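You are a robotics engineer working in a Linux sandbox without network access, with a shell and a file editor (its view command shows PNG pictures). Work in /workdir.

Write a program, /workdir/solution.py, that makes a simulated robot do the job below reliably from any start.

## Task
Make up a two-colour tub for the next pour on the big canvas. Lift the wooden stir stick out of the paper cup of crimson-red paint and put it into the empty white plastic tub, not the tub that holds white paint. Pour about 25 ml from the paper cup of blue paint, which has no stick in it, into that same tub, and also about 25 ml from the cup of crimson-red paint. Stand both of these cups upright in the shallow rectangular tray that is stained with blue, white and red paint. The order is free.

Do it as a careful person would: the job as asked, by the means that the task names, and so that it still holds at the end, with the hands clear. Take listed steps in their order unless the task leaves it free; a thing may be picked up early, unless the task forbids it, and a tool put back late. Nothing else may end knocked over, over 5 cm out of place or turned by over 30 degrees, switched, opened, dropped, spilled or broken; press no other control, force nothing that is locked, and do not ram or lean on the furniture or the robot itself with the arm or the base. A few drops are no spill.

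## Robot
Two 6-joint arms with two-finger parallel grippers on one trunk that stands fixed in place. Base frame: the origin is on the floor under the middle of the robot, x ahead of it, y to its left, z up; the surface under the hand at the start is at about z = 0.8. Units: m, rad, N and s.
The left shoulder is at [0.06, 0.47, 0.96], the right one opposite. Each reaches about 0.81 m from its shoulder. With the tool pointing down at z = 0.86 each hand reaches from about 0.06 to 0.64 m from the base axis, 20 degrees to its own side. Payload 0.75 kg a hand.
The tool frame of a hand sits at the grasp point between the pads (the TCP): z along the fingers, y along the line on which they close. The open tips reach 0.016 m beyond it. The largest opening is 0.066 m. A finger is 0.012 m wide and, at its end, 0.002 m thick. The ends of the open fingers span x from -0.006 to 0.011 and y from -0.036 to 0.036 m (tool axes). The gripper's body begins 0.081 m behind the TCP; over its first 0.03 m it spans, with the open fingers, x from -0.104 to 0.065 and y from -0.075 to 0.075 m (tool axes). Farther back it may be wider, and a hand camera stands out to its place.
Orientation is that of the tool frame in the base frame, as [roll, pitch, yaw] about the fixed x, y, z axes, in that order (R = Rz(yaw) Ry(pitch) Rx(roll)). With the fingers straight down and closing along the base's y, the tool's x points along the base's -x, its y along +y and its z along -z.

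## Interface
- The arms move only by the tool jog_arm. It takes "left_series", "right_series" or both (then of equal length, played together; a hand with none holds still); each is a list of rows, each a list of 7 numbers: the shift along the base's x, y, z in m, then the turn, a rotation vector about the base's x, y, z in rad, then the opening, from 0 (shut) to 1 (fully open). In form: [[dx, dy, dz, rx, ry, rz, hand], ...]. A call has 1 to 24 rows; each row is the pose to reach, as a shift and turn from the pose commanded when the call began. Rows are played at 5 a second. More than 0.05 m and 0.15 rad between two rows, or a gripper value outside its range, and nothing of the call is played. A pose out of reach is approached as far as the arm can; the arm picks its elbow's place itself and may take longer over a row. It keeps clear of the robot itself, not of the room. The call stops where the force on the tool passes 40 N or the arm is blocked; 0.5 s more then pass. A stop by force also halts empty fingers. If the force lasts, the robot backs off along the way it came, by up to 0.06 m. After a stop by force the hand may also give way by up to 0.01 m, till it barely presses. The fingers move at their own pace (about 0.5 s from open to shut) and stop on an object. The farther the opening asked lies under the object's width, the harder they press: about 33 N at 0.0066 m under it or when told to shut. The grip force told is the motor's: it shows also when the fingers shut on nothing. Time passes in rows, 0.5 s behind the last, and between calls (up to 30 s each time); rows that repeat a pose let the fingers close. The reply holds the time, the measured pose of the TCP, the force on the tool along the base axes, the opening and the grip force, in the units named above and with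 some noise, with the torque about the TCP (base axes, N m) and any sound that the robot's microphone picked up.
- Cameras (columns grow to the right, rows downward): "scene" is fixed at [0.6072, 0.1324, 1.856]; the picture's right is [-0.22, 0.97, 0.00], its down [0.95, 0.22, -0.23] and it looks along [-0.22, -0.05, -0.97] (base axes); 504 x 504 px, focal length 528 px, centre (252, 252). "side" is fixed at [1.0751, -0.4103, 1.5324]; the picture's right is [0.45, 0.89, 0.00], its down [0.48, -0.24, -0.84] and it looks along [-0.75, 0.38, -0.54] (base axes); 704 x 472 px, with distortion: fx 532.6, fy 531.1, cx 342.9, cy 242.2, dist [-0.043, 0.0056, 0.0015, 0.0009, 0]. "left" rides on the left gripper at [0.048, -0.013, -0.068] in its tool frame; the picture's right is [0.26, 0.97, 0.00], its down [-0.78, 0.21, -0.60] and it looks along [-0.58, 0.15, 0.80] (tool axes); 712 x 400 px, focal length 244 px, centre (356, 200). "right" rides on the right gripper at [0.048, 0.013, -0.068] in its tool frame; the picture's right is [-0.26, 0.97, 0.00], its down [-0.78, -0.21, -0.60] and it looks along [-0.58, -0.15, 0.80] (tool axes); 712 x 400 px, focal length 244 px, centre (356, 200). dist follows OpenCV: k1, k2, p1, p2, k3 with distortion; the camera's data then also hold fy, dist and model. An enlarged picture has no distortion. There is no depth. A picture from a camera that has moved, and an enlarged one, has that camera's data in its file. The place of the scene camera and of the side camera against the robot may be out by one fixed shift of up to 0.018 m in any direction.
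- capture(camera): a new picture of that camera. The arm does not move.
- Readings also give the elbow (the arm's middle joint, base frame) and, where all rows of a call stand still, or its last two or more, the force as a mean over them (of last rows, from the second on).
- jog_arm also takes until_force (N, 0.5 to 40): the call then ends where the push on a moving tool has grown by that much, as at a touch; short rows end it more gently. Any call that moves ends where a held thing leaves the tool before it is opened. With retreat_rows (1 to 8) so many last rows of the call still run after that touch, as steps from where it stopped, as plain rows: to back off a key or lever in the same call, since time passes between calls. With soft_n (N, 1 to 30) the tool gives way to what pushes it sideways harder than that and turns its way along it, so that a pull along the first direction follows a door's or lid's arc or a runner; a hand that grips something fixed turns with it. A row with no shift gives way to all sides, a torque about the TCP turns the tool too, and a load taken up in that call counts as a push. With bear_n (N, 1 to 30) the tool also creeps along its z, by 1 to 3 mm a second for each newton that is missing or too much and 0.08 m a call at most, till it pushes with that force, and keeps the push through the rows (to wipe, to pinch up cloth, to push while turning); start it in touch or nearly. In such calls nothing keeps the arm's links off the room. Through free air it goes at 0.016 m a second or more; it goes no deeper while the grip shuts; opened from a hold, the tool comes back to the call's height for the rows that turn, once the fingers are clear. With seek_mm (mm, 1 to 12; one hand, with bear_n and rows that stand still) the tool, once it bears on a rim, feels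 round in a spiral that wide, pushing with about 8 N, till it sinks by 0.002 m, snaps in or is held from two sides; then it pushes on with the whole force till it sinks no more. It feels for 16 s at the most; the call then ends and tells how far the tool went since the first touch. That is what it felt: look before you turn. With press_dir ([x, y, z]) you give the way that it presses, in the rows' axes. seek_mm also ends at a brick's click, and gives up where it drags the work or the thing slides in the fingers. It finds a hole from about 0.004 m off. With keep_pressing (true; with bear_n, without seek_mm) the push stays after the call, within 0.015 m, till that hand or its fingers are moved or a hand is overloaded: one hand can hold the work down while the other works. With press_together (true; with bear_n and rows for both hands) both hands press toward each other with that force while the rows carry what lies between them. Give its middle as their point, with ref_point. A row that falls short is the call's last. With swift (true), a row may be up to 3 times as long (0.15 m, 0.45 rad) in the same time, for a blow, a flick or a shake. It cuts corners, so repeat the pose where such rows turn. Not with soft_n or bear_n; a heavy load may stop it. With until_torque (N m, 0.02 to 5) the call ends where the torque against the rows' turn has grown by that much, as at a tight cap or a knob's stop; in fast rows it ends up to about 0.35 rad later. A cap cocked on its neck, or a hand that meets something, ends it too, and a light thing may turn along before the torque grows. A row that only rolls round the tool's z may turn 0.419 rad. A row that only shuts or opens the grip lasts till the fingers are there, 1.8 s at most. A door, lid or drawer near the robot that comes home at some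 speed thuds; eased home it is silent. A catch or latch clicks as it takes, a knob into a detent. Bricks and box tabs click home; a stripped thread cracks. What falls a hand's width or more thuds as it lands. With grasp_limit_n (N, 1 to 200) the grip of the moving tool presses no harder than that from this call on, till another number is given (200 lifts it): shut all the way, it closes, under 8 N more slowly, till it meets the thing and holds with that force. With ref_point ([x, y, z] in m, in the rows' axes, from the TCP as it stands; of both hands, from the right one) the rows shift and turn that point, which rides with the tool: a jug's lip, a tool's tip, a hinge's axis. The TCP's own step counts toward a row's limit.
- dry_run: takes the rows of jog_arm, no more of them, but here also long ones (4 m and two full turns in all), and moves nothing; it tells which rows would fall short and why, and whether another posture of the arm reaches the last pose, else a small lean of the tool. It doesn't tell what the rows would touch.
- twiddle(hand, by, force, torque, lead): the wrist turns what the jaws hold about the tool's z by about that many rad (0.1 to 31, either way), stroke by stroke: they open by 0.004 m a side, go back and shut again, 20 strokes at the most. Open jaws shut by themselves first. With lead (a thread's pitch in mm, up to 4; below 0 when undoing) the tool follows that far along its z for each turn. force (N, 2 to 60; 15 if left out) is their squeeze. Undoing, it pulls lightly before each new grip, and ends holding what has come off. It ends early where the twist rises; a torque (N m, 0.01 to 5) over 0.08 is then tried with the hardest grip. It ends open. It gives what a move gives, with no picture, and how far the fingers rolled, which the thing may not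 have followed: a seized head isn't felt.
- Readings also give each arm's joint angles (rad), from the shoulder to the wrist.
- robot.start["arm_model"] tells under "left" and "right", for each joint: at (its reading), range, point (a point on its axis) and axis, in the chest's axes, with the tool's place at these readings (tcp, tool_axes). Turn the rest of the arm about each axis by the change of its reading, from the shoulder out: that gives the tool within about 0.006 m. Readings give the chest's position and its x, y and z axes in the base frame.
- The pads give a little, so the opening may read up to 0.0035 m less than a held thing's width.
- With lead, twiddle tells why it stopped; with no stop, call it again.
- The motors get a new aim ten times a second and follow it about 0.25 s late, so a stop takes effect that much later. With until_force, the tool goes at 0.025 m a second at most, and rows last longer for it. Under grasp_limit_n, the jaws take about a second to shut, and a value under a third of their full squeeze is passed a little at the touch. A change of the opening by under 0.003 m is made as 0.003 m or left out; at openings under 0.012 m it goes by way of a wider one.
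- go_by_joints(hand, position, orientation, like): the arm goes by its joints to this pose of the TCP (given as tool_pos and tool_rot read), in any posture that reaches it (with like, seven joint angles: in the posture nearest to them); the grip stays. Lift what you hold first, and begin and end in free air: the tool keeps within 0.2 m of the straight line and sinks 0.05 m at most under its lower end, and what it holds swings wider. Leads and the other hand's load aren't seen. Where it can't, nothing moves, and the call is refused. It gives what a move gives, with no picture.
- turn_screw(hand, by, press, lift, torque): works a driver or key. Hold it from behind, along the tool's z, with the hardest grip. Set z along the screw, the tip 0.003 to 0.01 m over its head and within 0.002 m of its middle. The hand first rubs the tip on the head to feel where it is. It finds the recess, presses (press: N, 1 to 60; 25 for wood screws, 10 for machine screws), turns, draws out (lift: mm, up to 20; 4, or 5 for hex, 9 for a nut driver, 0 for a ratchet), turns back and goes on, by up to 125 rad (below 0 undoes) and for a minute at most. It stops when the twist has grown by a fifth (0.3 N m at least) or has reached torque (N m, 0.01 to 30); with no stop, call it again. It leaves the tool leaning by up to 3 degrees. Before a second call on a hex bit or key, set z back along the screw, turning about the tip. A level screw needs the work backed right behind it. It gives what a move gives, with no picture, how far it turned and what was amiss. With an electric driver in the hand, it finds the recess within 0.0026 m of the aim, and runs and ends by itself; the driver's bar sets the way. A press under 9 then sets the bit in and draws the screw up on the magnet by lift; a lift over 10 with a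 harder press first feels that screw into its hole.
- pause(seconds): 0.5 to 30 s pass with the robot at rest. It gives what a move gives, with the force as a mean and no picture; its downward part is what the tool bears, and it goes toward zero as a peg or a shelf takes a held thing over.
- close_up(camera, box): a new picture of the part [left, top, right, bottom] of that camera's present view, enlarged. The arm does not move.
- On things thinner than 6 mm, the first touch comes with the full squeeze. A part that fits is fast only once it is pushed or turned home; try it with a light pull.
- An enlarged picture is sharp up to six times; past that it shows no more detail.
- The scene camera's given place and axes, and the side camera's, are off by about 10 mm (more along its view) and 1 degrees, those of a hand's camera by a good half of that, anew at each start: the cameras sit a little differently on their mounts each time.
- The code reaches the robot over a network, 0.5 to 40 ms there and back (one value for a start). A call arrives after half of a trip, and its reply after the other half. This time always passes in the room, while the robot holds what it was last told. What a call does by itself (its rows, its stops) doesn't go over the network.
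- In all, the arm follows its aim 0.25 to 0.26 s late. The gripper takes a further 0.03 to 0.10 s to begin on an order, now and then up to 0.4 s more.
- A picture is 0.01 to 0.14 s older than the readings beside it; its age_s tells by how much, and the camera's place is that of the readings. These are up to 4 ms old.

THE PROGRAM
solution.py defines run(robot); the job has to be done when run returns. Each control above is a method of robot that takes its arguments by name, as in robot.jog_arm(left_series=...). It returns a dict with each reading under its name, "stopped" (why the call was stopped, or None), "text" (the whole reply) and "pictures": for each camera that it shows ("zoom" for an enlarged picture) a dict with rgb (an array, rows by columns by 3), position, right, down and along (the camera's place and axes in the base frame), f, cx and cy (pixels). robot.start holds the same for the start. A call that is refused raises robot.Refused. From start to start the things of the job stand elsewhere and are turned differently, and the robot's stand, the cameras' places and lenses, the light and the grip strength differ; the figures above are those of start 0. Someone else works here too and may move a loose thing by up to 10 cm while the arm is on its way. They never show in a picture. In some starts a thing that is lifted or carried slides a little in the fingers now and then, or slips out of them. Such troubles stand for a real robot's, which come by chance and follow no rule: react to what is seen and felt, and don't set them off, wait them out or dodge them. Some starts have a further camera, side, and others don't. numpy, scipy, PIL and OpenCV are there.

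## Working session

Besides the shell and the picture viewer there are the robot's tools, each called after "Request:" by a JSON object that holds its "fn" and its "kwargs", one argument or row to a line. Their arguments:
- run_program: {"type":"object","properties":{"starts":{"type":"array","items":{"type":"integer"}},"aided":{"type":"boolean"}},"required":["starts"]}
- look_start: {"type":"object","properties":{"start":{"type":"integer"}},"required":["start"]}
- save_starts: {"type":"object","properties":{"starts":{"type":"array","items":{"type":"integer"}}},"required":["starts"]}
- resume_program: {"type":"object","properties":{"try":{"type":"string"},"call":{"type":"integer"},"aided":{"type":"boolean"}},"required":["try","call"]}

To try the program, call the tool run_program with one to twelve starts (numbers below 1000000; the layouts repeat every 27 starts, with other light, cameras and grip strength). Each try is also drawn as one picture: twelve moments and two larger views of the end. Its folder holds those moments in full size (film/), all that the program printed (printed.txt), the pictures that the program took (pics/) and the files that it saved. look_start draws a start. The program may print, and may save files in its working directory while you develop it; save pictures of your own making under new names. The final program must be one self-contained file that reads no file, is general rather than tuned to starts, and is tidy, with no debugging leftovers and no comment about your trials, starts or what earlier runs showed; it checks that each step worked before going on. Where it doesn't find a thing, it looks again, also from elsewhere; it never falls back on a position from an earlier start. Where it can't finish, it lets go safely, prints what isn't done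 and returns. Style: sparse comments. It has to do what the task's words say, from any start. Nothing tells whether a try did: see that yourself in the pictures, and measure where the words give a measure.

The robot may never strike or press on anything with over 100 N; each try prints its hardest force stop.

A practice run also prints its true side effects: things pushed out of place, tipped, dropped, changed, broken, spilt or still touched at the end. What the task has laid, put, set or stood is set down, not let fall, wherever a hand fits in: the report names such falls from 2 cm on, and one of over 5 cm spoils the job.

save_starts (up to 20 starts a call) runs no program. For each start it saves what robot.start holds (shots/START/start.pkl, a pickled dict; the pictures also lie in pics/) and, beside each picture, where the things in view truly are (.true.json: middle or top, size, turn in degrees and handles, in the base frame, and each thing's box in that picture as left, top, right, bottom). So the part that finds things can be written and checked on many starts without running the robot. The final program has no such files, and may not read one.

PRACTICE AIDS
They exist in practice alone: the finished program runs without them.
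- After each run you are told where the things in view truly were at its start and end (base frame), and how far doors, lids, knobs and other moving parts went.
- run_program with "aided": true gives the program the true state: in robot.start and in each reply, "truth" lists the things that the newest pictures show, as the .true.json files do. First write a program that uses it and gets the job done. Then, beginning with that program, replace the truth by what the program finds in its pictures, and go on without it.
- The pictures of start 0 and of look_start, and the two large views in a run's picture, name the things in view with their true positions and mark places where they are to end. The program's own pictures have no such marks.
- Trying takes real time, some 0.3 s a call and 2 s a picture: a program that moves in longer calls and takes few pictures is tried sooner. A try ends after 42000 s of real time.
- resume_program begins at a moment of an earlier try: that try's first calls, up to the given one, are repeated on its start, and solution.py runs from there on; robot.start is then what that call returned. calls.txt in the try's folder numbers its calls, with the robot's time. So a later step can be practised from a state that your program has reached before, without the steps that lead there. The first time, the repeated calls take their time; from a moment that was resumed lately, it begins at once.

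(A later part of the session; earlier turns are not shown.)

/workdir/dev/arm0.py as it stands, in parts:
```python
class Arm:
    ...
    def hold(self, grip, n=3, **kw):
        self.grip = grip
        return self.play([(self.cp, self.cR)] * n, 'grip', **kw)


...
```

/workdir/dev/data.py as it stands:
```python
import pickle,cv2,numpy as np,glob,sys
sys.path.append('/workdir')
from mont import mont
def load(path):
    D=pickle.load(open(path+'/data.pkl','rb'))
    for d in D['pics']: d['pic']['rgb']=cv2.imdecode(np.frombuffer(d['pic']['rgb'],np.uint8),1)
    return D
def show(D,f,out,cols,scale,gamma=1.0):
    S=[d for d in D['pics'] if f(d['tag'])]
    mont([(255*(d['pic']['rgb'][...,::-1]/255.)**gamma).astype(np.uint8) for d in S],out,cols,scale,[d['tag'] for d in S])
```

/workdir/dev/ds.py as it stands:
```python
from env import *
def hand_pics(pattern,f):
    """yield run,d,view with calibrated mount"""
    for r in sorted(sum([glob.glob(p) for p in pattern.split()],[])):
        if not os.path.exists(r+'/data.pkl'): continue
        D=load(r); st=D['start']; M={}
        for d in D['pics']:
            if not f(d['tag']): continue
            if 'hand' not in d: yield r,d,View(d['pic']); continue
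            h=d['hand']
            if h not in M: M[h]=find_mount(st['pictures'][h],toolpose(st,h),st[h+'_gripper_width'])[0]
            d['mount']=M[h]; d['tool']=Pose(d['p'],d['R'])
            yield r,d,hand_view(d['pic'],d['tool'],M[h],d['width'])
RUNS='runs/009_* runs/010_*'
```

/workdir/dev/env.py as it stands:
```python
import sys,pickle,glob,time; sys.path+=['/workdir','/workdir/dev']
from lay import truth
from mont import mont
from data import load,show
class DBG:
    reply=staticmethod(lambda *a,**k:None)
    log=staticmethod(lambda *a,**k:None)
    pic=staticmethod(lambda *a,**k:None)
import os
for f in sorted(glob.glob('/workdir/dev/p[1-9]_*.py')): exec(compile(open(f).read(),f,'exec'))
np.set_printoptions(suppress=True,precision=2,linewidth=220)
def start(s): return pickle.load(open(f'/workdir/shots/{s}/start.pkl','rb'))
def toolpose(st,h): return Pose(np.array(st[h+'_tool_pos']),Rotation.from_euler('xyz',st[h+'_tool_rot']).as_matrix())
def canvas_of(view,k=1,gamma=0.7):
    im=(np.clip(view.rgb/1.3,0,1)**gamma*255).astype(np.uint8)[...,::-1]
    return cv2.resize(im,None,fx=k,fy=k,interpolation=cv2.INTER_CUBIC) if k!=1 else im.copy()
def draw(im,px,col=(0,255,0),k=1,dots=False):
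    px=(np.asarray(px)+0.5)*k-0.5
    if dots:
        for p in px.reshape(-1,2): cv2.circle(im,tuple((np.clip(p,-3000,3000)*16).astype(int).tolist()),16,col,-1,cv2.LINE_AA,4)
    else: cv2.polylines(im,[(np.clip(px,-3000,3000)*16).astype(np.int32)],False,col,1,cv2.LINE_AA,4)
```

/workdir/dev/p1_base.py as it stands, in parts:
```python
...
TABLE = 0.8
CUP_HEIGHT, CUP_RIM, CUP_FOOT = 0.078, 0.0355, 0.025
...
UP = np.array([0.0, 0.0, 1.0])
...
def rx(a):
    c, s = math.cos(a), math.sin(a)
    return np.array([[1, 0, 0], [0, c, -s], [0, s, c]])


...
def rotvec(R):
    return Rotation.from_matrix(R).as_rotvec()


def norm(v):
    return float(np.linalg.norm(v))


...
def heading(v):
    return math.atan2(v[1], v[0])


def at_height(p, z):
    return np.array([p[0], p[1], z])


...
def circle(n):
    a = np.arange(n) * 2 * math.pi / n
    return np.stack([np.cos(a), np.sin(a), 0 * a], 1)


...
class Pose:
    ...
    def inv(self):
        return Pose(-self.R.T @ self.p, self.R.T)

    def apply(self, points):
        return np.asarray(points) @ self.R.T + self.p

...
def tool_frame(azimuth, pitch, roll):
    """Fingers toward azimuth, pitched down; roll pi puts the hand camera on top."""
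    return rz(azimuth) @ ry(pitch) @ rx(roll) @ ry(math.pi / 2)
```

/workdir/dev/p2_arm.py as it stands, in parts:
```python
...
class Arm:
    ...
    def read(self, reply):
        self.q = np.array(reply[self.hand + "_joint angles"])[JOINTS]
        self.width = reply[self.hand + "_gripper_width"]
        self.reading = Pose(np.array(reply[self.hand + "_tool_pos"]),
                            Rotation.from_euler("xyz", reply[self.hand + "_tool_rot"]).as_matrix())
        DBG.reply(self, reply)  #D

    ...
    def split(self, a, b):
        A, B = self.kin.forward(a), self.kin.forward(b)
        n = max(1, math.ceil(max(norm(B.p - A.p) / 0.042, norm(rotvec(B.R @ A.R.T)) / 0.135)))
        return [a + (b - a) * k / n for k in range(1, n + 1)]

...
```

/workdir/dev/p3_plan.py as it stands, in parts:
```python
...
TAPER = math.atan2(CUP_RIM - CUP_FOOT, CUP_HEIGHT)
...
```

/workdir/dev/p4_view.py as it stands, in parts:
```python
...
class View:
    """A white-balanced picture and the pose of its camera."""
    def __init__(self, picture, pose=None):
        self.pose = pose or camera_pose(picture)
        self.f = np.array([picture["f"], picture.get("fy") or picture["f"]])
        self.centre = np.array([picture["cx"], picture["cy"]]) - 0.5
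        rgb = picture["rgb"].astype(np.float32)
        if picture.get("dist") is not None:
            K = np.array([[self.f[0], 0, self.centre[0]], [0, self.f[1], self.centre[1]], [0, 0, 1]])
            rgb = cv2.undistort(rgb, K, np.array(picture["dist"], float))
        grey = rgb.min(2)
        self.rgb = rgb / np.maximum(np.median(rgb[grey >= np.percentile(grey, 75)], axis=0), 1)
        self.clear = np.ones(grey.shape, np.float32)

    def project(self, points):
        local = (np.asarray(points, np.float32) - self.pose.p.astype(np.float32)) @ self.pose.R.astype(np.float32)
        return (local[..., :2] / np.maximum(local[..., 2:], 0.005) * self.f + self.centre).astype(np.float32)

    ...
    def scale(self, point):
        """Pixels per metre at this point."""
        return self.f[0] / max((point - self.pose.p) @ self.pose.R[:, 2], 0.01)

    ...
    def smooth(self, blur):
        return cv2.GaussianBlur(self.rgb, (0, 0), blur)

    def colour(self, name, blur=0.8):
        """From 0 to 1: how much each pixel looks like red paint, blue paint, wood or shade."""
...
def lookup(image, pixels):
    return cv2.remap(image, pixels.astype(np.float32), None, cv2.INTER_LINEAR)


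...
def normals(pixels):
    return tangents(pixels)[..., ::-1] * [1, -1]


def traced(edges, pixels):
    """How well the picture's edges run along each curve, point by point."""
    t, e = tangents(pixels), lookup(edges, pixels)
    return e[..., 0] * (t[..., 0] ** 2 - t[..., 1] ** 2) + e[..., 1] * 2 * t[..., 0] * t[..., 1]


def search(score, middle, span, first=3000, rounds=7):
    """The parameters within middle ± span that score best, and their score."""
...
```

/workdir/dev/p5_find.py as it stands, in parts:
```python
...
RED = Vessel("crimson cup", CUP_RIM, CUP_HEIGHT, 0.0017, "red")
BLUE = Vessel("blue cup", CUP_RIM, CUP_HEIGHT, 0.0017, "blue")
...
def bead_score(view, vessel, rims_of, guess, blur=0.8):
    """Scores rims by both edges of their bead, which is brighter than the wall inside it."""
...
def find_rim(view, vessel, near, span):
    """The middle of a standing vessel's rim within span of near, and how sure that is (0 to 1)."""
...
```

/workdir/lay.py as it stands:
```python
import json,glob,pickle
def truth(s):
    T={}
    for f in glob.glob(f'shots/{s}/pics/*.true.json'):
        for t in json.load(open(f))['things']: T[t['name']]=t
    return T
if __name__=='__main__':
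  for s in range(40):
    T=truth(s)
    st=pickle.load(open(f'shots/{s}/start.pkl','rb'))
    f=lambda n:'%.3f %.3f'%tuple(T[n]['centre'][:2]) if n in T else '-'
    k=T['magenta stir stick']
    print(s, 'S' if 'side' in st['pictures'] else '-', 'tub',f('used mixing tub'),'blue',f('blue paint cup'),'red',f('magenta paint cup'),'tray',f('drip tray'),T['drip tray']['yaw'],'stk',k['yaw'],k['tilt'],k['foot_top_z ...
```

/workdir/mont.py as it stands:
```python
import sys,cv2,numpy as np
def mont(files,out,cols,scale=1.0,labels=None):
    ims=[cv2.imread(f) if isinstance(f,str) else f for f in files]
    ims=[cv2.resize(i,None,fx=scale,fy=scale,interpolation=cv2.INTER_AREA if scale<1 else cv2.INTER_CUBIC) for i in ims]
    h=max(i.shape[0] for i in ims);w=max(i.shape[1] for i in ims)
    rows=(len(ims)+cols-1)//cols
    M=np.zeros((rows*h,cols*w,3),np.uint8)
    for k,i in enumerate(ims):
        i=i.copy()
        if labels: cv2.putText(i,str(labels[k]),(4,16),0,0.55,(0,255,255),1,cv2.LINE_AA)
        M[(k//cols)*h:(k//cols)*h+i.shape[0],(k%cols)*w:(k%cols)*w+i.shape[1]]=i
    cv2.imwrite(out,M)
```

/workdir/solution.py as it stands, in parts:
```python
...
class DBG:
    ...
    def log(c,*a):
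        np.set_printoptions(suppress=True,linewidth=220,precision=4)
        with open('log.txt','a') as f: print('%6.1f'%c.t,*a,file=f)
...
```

View /workdir/m1.png

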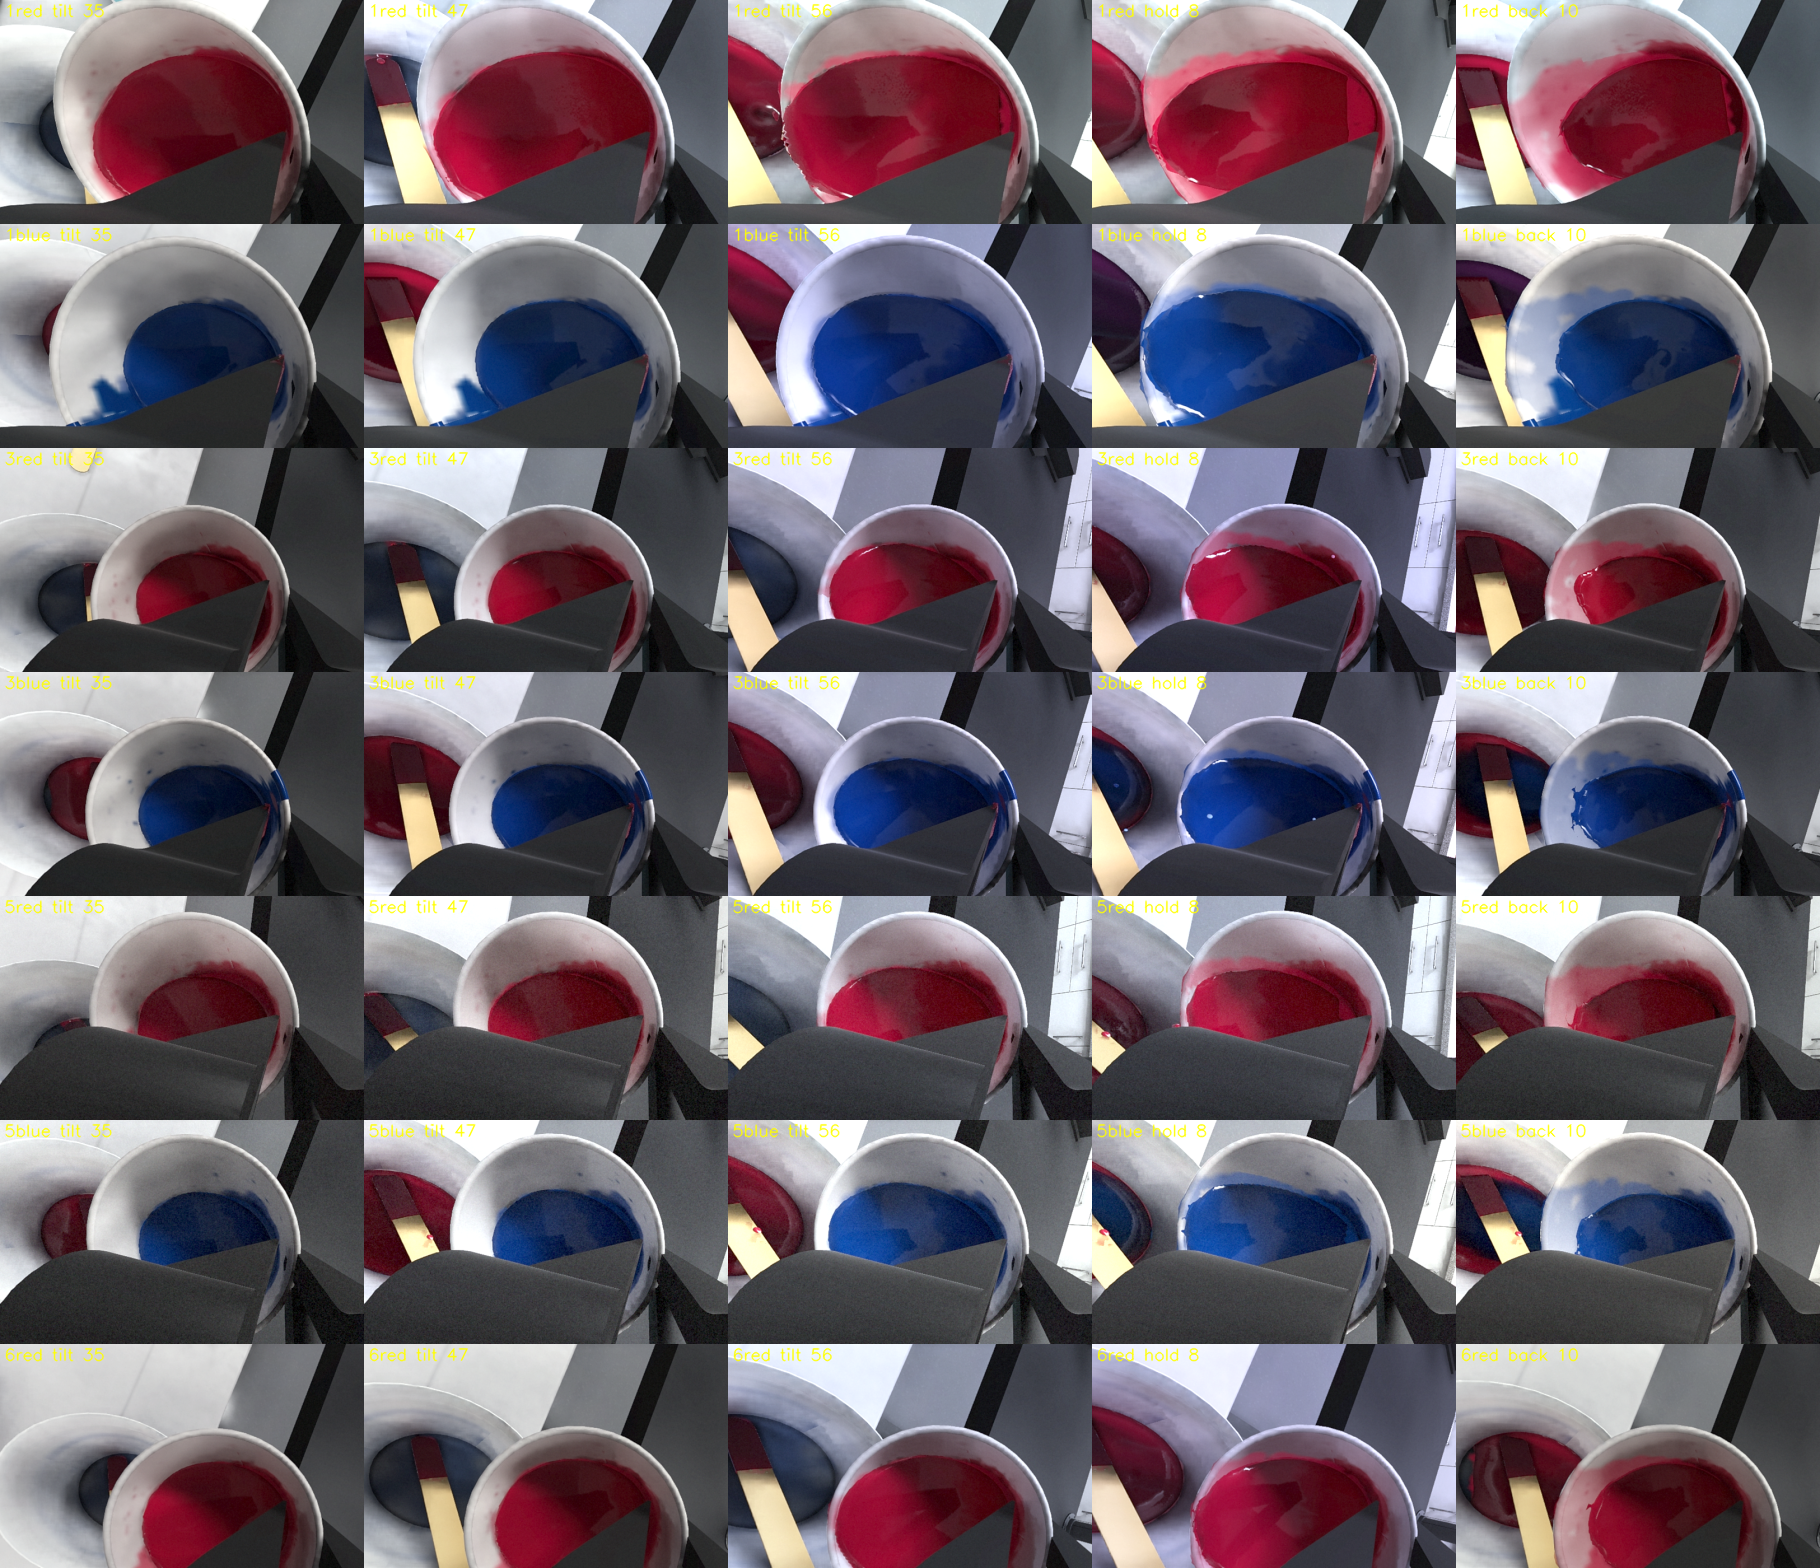

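```bash
cd /workdir && python3 - <<'E'
s=open('/workdir/dev/p4_view.py').read()
s=s.replace('''        self.rgb = rgb / np.maximum(np.median(rgb[grey >= np.percentile(grey, 75)], axis=0), 1)
''','''        bright = rgb[::3, ::3][grey[::3, ::3] >= np.median(grey)] + 1
        cast = np.median(bright / bright.mean(1, keepdims=True), axis=0)
        self.rgb = rgb / (cast * np.percentile(bright.mean(1), 75)).astype(np.float32)
''')
open('/workdir/dev/p4_view.py','w').write(s)
E
cat >> dev/p5_find.py <<'E'


def find_held(view, cup, hold):
    """The hold that the picture shows; the view is in the tool frame and hold is the expected one."""
    expected = hold.inv()
    pinch = at_height(hold.p, 0)

    def changes(guesses):
        R = Rotation.from_rotvec(guesses[:, 3:] @ np.eye(3)[:2]).as_matrix()
        return guesses[:, :3] + pinch - R @ pinch, R

    def rims_of(guesses, count=120):
        p, R = changes(guesses)
        return expected.apply(p[:, None] + circle(count)[::-1] * (cup.radius - cup.bead / 2) @ R.transpose(0, 2, 1))

    def strain(guesses):
        return ((guesses / [0.03, 0.006, 0.03, 0.25, 1.2]) ** 2).sum(1)

    edges, paint = view.edges(view.scale(expected.p) * 0.0009, 0.012), view.colour(cup.content)

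    def likeness(guesses):
        pixels = view.project(rims_of(guesses, 60))
        shown = np.maximum(lookup(view.clear, pixels).mean(1), 0.45)
        return (traced(edges, pixels) - lookup(paint, pixels)).mean(1) / shown - 0.2 * strain(guesses)

    guess, sure = search(likeness, np.zeros(5), [0.016, 0.004, 0.016, 0.15, 0.5], 16000, 12)
    for blur, span in ((1.5, 1.0), (0.8, 0.4)):
        score = bead_score(view, cup, rims_of, guess, blur)
        guess, _ = search(lambda g: score(g) - 0.03 * strain(g), guess,
                          np.array([0.003, 0.002, 0.005, 0.08, 0.12]) * span, 2000, 14)
    p, R = changes(guess[None])
    return (expected @ Pose(p[0], R[0])).inv(), sure


# ---------------------------------------------------------------- the paint in a cup

INNER_RIM, INNER_FOOT, INNER_DEPTH = 0.034, 0.0245, 0.074
INNER_TAPER = (INNER_RIM - INNER_FOOT) / INNER_DEPTH


def volume(up, level):
    """Millilitres in a cup under the plane up . x = level (cup frame)."""
    depth = (np.arange(300) + 0.5) / 300 * INNER_DEPTH
    radius = INNER_RIM - INNER_TAPER * depth
    cut = np.clip((level + up[2] * depth) / max(norm(up[:2]), 1e-6) / radius, -1, 1)
    area = radius ** 2 * (np.arccos(-cut) + cut * np.sqrt(1 - cut ** 2))
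    return float(area.mean() * INNER_DEPTH * 1e6)


def level_for(up, millilitres):
    return brentq(lambda level: volume(up, level) - millilitres, -0.1, 0.05)


def find_paint(view, cup, up, lean):
    """The paint's plane in the held cup (the view is in its frame); it may lean from up by lean."""
    ring = circle(121)[::-1]
    rgb = view.smooth(view.f[0] / 300)
    pale = np.log(rgb[..., 1 if cup.content == "red" else 0] / (rgb.max(2) + 0.02) + 0.25)
    paint = view.colour(cup.content)
    across = np.linalg.svd(up[None])[2][1:]
    pivot = -UP * INNER_DEPTH / 2

    def planes(guesses):
        ups = up + guesses[:, 1:] @ across
        ups /= np.linalg.norm(ups, axis=1, keepdims=True)
        return ups, guesses[:, 0] + ups @ pivot

    def score(guesses):
        ups, levels = planes(guesses)
        side = ups @ ring.T
        z = (levels[:, None] - INNER_RIM * side) / np.maximum(ups[:, 2:] + INNER_TAPER * side, 0.05)
        pixels = view.project(ring * (INNER_RIM + INNER_TAPER * z)[..., None] + z[..., None] * UP)
        out = normals(pixels) * view.f[0] / 160
        step = np.clip(lookup(pale, pixels + out) - lookup(pale, pixels - out), -0.2, 0.6)
        usable = (z > -INNER_DEPTH) * (z < -0.002) * lookup(view.clear, pixels) * lookup(paint, pixels - 2 * out)
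        return (step * usable).mean(1) - 0.004 * (guesses[:, 1:] ** 2).sum(1) / lean ** 2

    guess, sure = search(score, np.zeros(3), [0.025, lean, lean], 3000, 10)
    ups, levels = planes(guess[None])
    return ups[0], float(levels[0]), sure
E
cat > dev/t_pour.py <<'E'
from ds import *
def oldhold(side,pitch): return Pose(np.array([0.003,-side*0.030,-0.011]),rx(side*TAPER)@tool_frame(0,pitch,math.pi))
N=dict(red='magenta paint cup',blue='blue paint cup')
ims=[];lab=[];last=None
def curve(up,level):
    ring=circle(121); side=ring@up; z=(level-INNER_RIM*side)/(up[2]+INNER_TAPER*side); ok=(z>-INNER_DEPTH)&(z<0)
    return (ring*(INNER_RIM+INNER_TAPER*z)[:,None]+z[:,None]*UP)[ok]
for r,d,v in hand_pics(sys.argv[1],lambda t:t.split(' ')[-2:][0] in('tilt','hold','back') and t!='red back 0' or t.endswith('upright')):
    k=d['tag'].split()[0]; V=dict(red=RED,blue=BLUE)[k]
    if last!=(r,k): print(); print(r,k)
    last=(r,k)
    v.pose=d['mount']; t=time.time()
    h0=oldhold(1,np.radians(62)); h,sure=find_held(v,V,h0)
    v.pose=h@d['mount']; up=h.R@d['tool'].R.T@UP
    u,l,q=find_paint(v,V,up,0.14)
    print('%-14s'%d['tag'],'sure %.2f'%sure,'p',h.p*1000,'rot',np.degrees(rotvec(h0.R@h.R.T))[:2].round(1),'tilt read %.1f fit %.1f true %d'%(np.degrees(np.arccos(up[2])),np.degrees(np.arccos(u[2])),d['truth'][N[k]].get('tilt',0)),'dir %.0f %.0f'%(np.degrees(heading(up)),np.degrees(heading(u))),'V %.1f'%volume(u,l),'q %.3f'%q)
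    if d['tag'].split(' ',1)[1] in('tilt 25','tilt 35','tilt 47','tilt 52','back 10'):
        im=canvas_of(v); draw(im,v.project(circle(60)*CUP_RIM),dots=True); draw(im,v.project(curve(u,l)),(0,255,255),dots=True); ims.append(im[:,30:680]); lab.append(r[-1]+d['tag'])
mont(ims,'m1.png',5,0.56,lab)
E
time python3 dev/t_pour.py 'runs/010_start[35]'
```

```text
runs/010_start3 red
red tilt 25    sure 0.96 p [  0.21 -28.66  -8.88] rot [-0.5 10.4] tilt read 25.2 fit 27.4 true 25 dir -82 -79 V 71.8 q 0.219
red tilt 35    sure 0.95 p [ -1.05 -29.31  -6.7 ] rot [ 1.  12.6] tilt read 34.3 fit 25.9 true 36 dir -89 -85 V 93.6 q 0.204
red tilt 42    sure 0.96 p [  0.12 -28.8   -8.84] rot [ 0.1 10.8] tilt read 42.4 fit 35.4 true 43 dir -87 -85 V 91.2 q 0.231
red tilt 47    sure 0.96 p [ -0.3  -29.01  -8.22] rot [ 0.6 11.4] tilt read 46.2 fit 36.2 true 47 dir -88 -85 V 88.9 q 0.200
red tilt 52    sure 0.96 p [ -0.41 -28.88  -7.13] rot [1.6 9.9] tilt read 50.9 fit 48.9 true 53 dir -87 -88 V 80.8 q 0.143
red tilt 56    sure 0.96 p [ -0.24 -28.78  -7.79] rot [1.  9.6] tilt read 55.1 fit 46.9 true 56 dir -87 -82 V 144.1 q 0.128
red tilt 60    sure 0.88 p [ -2.14 -29.54  -4.78] rot [ 3.9 13.9] tilt read 56.3 fit 47.0 true 60 dir -90 -87 V 176.0 q 0.095
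red hold 3     sure 0.91 p [ -1.6  -28.98  -3.5 ] rot [4.8 9.7] tilt read 55.6 fit 48.0 true 60 dir -87 -81 V 176.3 q 0.100
red hold 8     sure 0.94 p [  0.53 -28.22  -9.78] rot [-0.3  7.6] tilt read 60.8 fit 59.7 true 60 dir -86 -83 V 145.8 q 0.136
red back 3     sure 0.97 p [ -0.38 -29.04  -8.6 ] rot [ 0.7 11.3] tilt read 46.9 fit 41.5 true 47 dir -89 -92 V 132.7 q 0.137
red back 10    sure 0.96 p [ -0.65 -29.13  -8.  ] rot [ 1.4 11.3] tilt read 46.1 fit 38.9 true 47 dir -89 -85 V 138.8 q 0.133
red upright    sure 0.97 p [ -0.06 -28.9   -8.72] rot [0.3 9.4] tilt read 1.5 fit 11.0 true 2 dir -35 -128 V 80.5 q 0.162

runs/010_start3 blue
blue tilt 25   sure 0.83 p [ -1.49 -28.61 -10.32] rot [1.  2.4] tilt read 23.5 fit 19.7 true 24 dir -90 -87 V 75.3 q 0.151
blue tilt 35   sure 0.91 p [ -4.99 -30.93  -4.65] rot [ 5.4 12.7] tilt read 31.5 fit 20.5 true 35 dir -107 -108 V 88.1 q 0.192
blue tilt 42   sure 0.91 p [ -3.16 -30.    -6.28] rot [4.5 6.4] tilt read 38.2 fit 33.1 true 42 dir -95 -87 V 83.6 q 0.204
blue tilt 47   sure 0.91 p [ -1.14 -28.5  -12.39] rot [-0.3  2.9] tilt read 47.7 fit 42.1 true 47 dir -90 -93 V 69.4 q 0.226
blue tilt 52   sure 0.91 p [ -3.28 -29.95  -5.98] rot [5.  6.7] tilt read 47.4 fit 43.6 true 52 dir -94 -87 V 85.4 q 0.194
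blue tilt 56   sure 0.92 p [ -2.54 -29.46  -7.6 ] rot [3.7 4.2] tilt read 53.0 fit 48.0 true 56 dir -92 -89 V 75.0 q 0.182
blue tilt 60   sure 0.74 p [ -3.06 -29.92  -7.01] rot [3.8 6. ] tilt read 56.6 fit 55.9 true 60 dir -92 -98 V 59.3 q 0.106
blue hold 3    sure 0.87 p [ -3.08 -29.56  -5.36] rot [4.7 2.4] tilt read 55.6 fit 53.2 true 59 dir -90 -88 V 66.4 q 0.076
blue hold 8    sure 0.91 p [ -3.2  -30.66  -9.62] rot [0.3 8.7] tilt read 60.1 fit 54.4 true 59 dir -93 -94 V 73.0 q 0.070
blue back 3    sure 0.92 p [ -3.64 -30.04  -5.59] rot [5.7 7.7] tilt read 41.9 fit 38.7 true 46 dir -96 -84 V 75.0 q 0.088
blue back 10   sure 0.91 p [ -2.79 -29.79  -7.71] rot [3.7 5.5] tilt read 43.5 fit 37.9 true 46 dir -93 -85 V 77.3 q 0.115
blue upright   sure 0.88 p [ -2.77 -29.59  -6.01] rot [5.2 4.7] tilt read 5.7 fit 14.4 true 1 dir 136 122 V 84.0 q 0.121

runs/010_start5 red
red tilt 25    sure 0.95 p [ -4.42 -30.33  -5.49] rot [ 2.  -0.1] tilt read 29.4 fit 18.5 true 30 dir -54 -47 V 97.0 q 0.109
red tilt 35    sure 0.96 p [ -4.56 -30.24  -3.51] rot [ 4.  -1.4] tilt read 36.2 fit 35.6 true 38 dir -61 -63 V 75.8 q 0.100
red tilt 42    sure 0.96 p [ -4.92 -30.57  -4.78] rot [3.3 1.7] tilt read 41.5 fit 37.9 true 44 dir -71 -64 V 88.0 q 0.126
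red tilt 47    sure 0.96 p [ -5.42 -30.53  -3.01] rot [5.  2.1] tilt read 44.8 fit 41.8 true 49 dir -73 -68 V 76.8 q 0.123
red tilt 52    sure 0.94 p [ -5.09 -30.42  -3.29] rot [4.8 0.8] tilt read 49.5 fit 49.9 true 53 dir -75 -73 V 77.8 q 0.111
red tilt 56    sure 0.95 p [ -5.58 -30.55  -2.71] rot [5.4 2.1] tilt read 52.7 fit 51.3 true 57 dir -78 -75 V 73.0 q 0.117
red tilt 60    sure 0.90 p [ -4.58 -30.49  -5.95] rot [2.6 1.1] tilt read 59.2 fit 54.3 true 60 dir -79 -88 V 62.8 q 0.051
red hold 3     sure 0.94 p [ -5.33 -30.55  -3.46] rot [4.8 1.5] tilt read 56.9 fit 59.7 true 60 dir -79 -82 V 48.9 q 0.054
red hold 8     sure 0.92 p [ -5.08 -30.39  -3.18] rot [ 4.7 -0.6] tilt read 57.6 fit 56.1 true 60 dir -77 -86 V 56.7 q 0.066
red back 3     sure 0.93 p [ -5.08 -30.54  -4.4 ] rot [4.2 1.4] tilt read 45.5 fit 39.6 true 48 dir -73 -64 V 173.4 q 0.055
red back 10    sure 0.91 p [ -5.35 -30.64  -4.11] rot [4.5 2.1] tilt read 44.8 fit 41.3 true 48 dir -73 -76 V 82.5 q 0.056
red upright    sure 0.98 p [ -4.34 -30.13  -3.97] rot [ 4.6 -1.5] tilt read 17.7 fit 25.7 true 17 dir 13 21 V 113.6 q 0.136

runs/010_start5 blue
blue tilt 25   sure 0.97 p [ -4.13 -30.04  -6.86] rot [ 2.4 -0.5] tilt read 22.8 fit 26.3 true 25 dir -83 -88 V 63.9 q 0.218
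blue tilt 35   sure 0.97 p [ -4.21 -30.1   -7.03] rot [2.5 0.2] tilt read 33.1 fit 37.4 true 36 dir -87 -89 V 67.1 q 0.198
blue tilt 42   sure 0.97 p [ -4.26 -30.03  -6.49] rot [ 3.1 -0.1] tilt read 39.3 fit 34.3 true 42 dir -87 -80 V 85.2 q 0.161
blue tilt 47   sure 0.97 p [ -4.06 -29.99  -7.6 ] rot [2.2 0. ] tilt read 45.3 fit 37.1 true 47 dir -88 -85 V 79.6 q 0.155
blue tilt 52   sure 0.97 p [ -3.77 -29.82  -8.51] rot [ 1.4 -0.8] tilt read 51.0 fit 48.7 true 52 dir -87 -86 V 78.7 q 0.152
blue tilt 56   sure 0.96 p [ -4.14 -29.91  -6.84] rot [ 2.9 -1. ] tilt read 53.2 fit 50.7 true 56 dir -88 -87 V 71.4 q 0.149
blue tilt 60   sure 0.85 p [ -3.55 -30.02 -10.56] rot [0.6 2.7] tilt read 59.9 fit 58.4 true 60 dir -90 -102 V 49.5 q 0.078
blue hold 3    sure 0.91 p [ -4.06 -29.89  -7.66] rot [ 2.1 -1.2] tilt read 58.5 fit 53.8 true 60 dir -88 -83 V 75.6 q 0.080
blue hold 8    sure 0.92 p [ -4.57 -30.22  -7.16] rot [2.5 0.8] tilt read 58.0 fit 53.2 true 60 dir -89 -89 V 68.4 q 0.077
blue back 3    sure 0.96 p [ -3.68 -29.76  -9.29] rot [ 1.1 -0.5] tilt read 46.6 fit 43.1 true 47 dir -88 -78 V 73.0 q 0.112
blue back 10   sure 0.94 p [ -3.73 -29.77  -9.14] rot [ 1.3 -0.6] tilt read 46.2 fit 43.7 true 47 dir -87 -79 V 71.5 q 0.135
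blue upright   sure 0.96 p [ -4.13 -29.95  -5.64] rot [ 4.  -2.6] tilt read 4.5 fit 15.5 true 3 dir 43 46 V 82.5 q 0.145
real	0m30.720s
user	0m35.759s
sys	0m0.833s
```

View /workdir/m1.png

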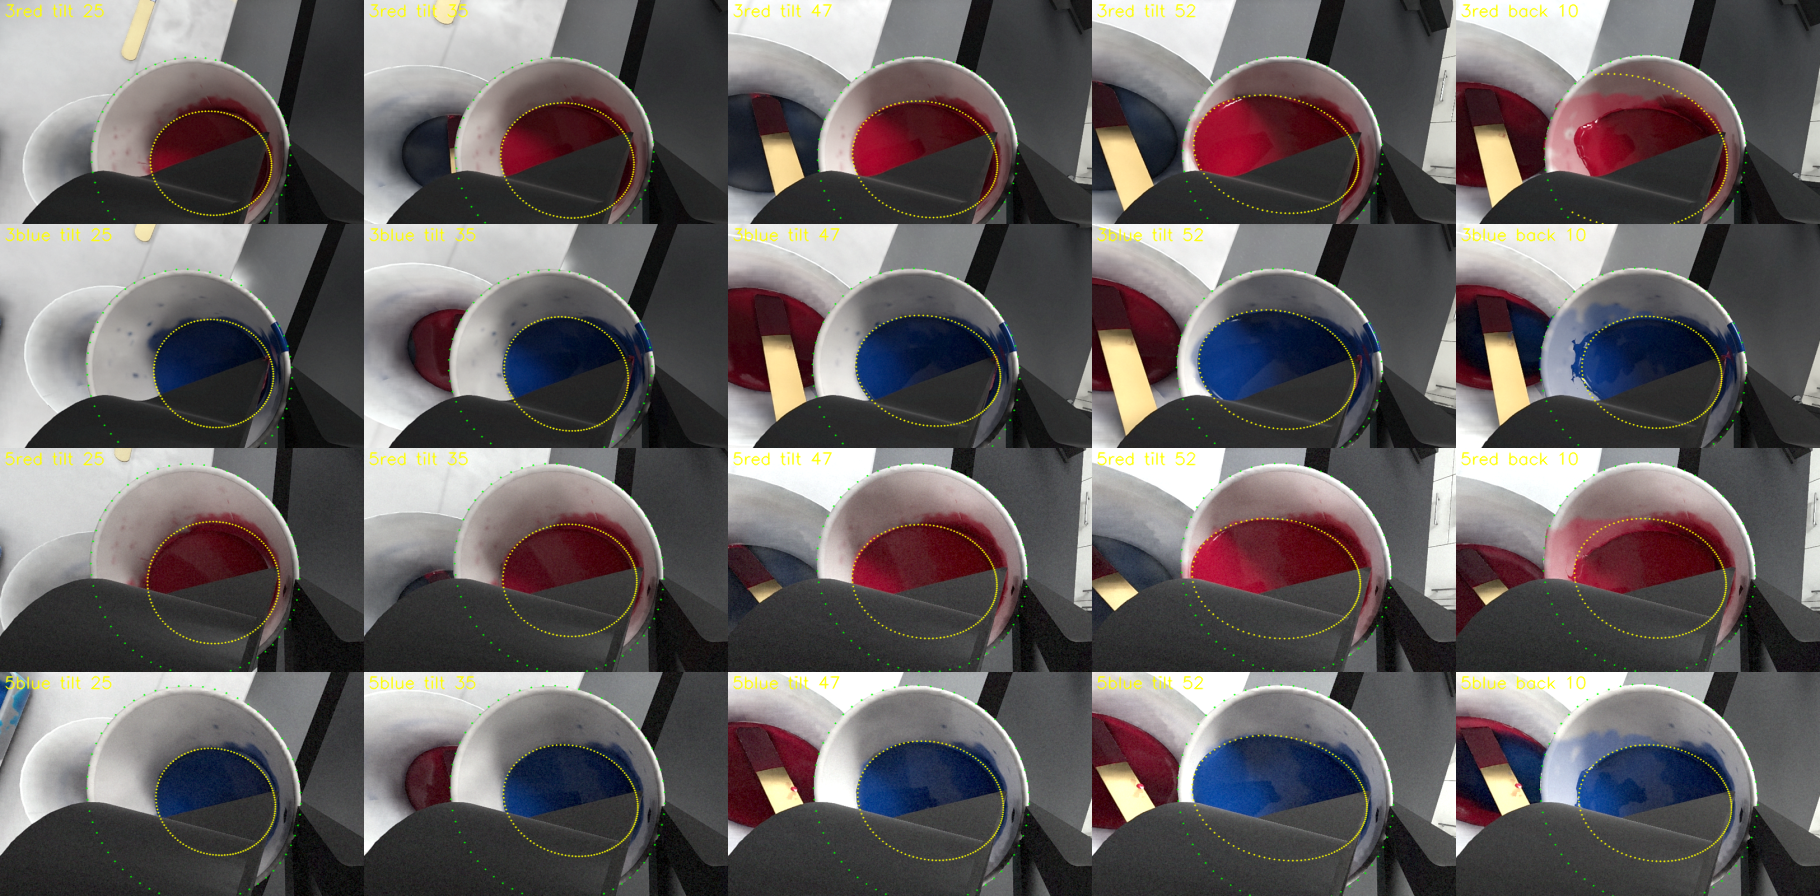

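```bash
cd /workdir && cat > /tmp/a.py <<'E'
import sys; sys.path.append('/workdir/dev')
from ds import *
ims=[];lab=[]
N=dict(red='magenta paint cup',blue='blue paint cup',tub='used mixing tub')
for run in ('runs/009_start4','runs/010_start3'):
  P={d['tag']:(d,v) for r,d,v in hand_pics(run,lambda t:t.startswith(('scene ','after','tub after')))}
  for tags in (('scene red','after red','scene blue','after blue'),('scene tub','tub after red','tub after blue')):
    for t in tags:
        d,v=P[t]; k='tub' if 'tub' in t else t.split()[1]; V=dict(red=RED,blue=BLUE,tub=TUB)[k]
        p,s=find_rim(v,V,at_height(d['truth'][N[k]]['centre'],TABLE+V.height),0.04)
        u=v.project(p); h=int(V.radius*v.scale(p)*1.1)
        im=cv2.getRectSubPix(canvas_of(v,1,0.5),(2*h,2*h),(float(u[0]),float(u[1])))
        ims.append(cv2.resize(im,(420,420),interpolation=cv2.INTER_CUBIC)); lab.append(t)
    if len(tags)==3: ims.append(ims[-1]*0); lab.append('')
mont(ims,'m1.png',4,1,lab)
E
python3 /tmp/a.py
```

```text
(no output)
```

View /workdir/m1.png

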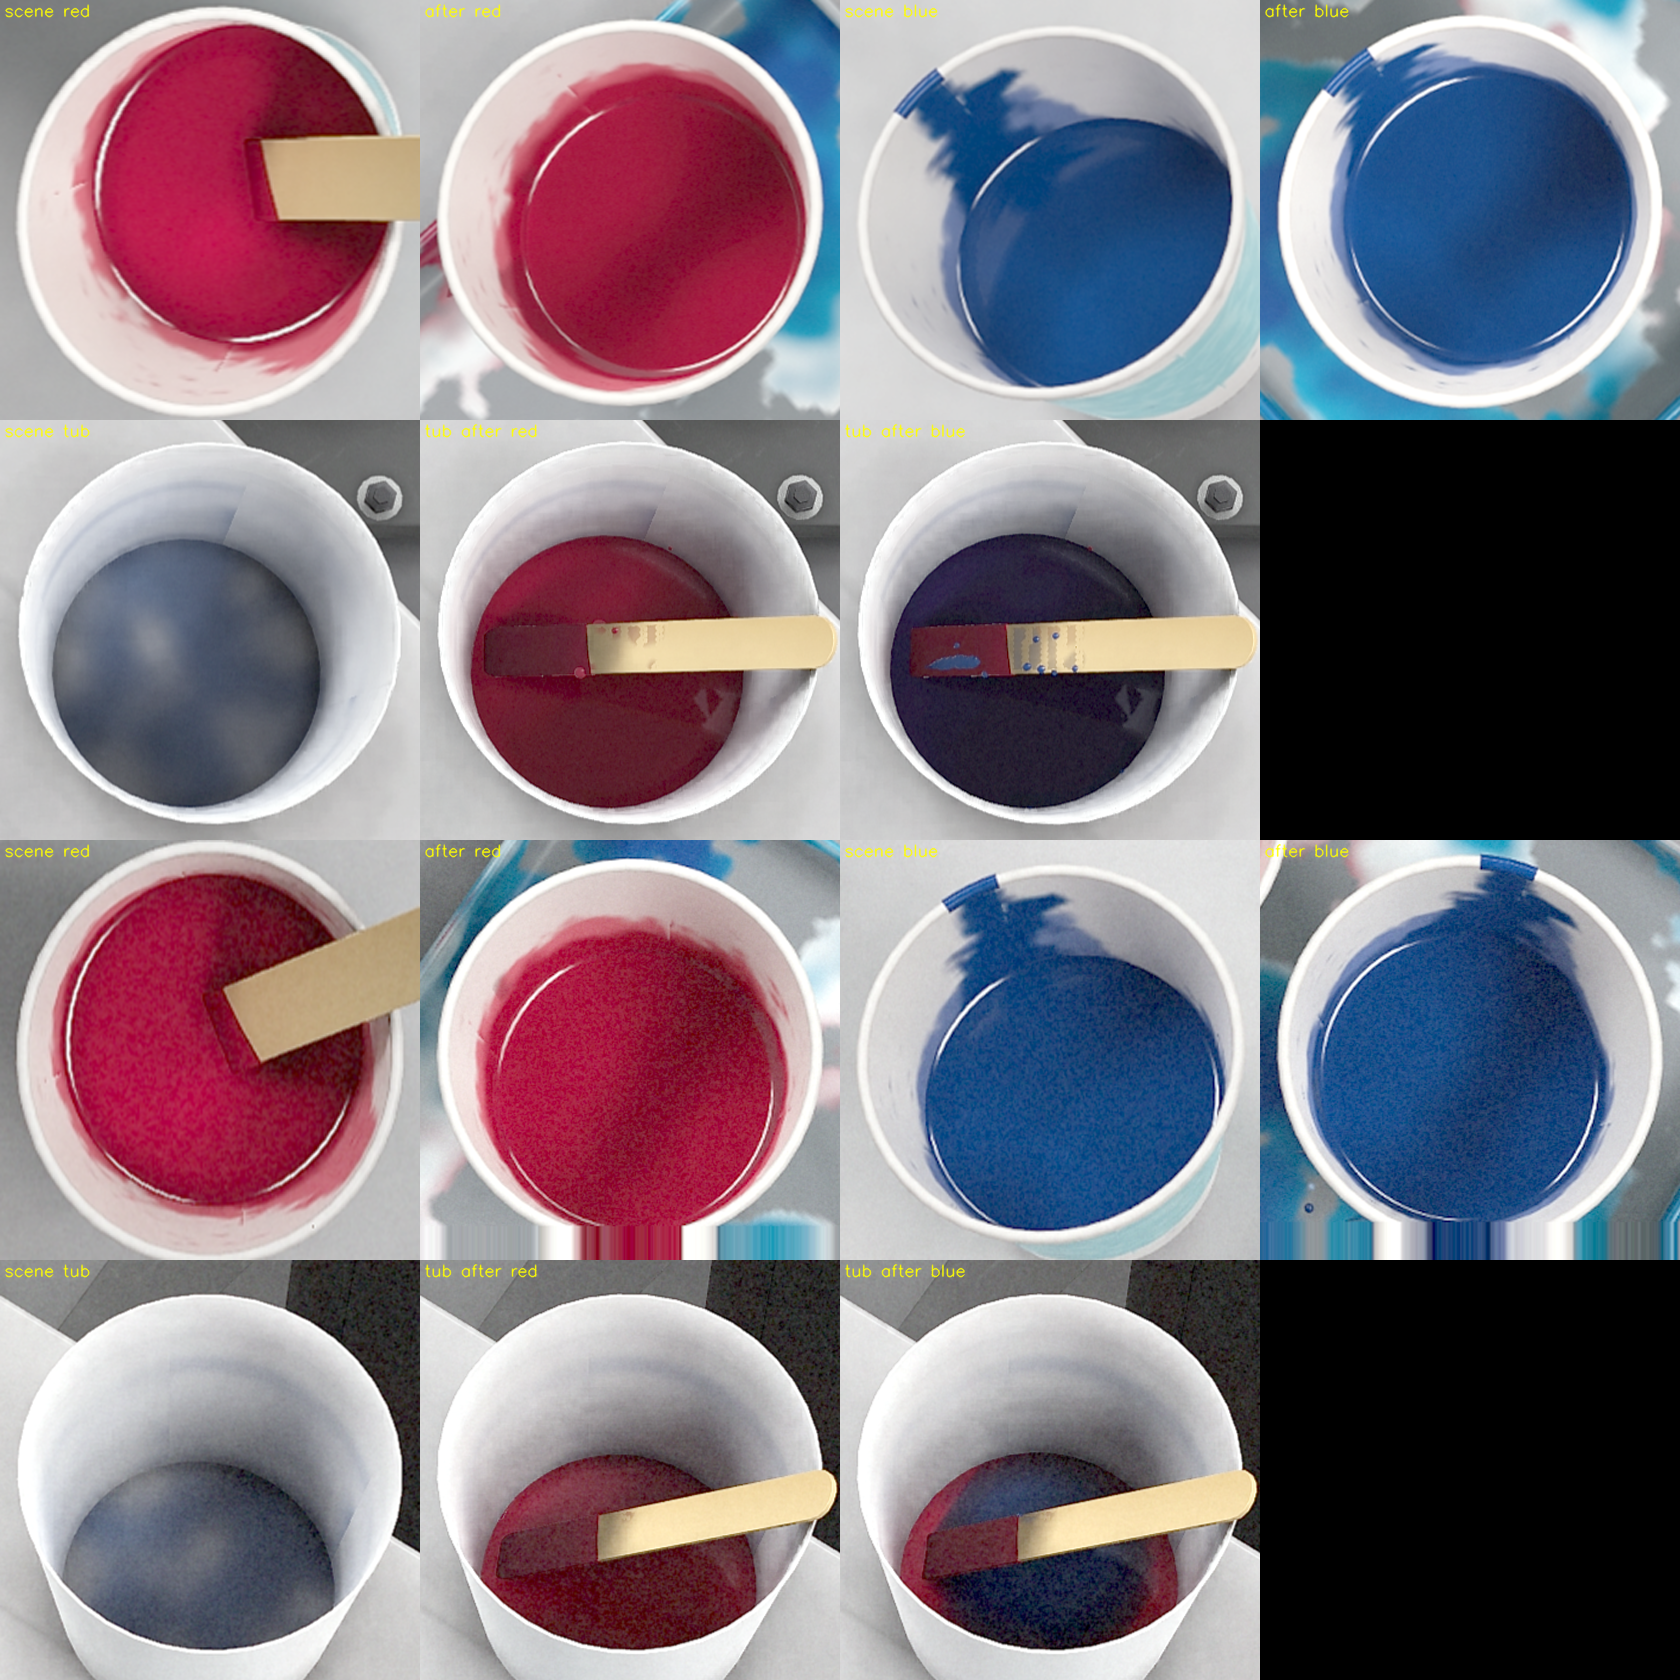

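```bash
cd /workdir
cat > /tmp/a.py <<'E'
import sys; sys.path.append('/workdir/dev')
from env import *
ims=[];lab=[]
for s in (0,2,5,8,11,14,17,21,26,29,33,38):
    v=View(start(s)['pictures']['scene']); ims.append(canvas_of(v,1,0.8)); lab.append(s)
mont(ims,'m1.png',4,0.85,lab)
print(list(truth(0)))
E
python3 /tmp/a.py
```

```text
['magenta stir stick', 'used mixing tub', 'blue paint cup', 'drip tray', 'magenta paint cup', 'white stir stick', 'white paint tub', 'airbrush trigger', 'airbrush']
```

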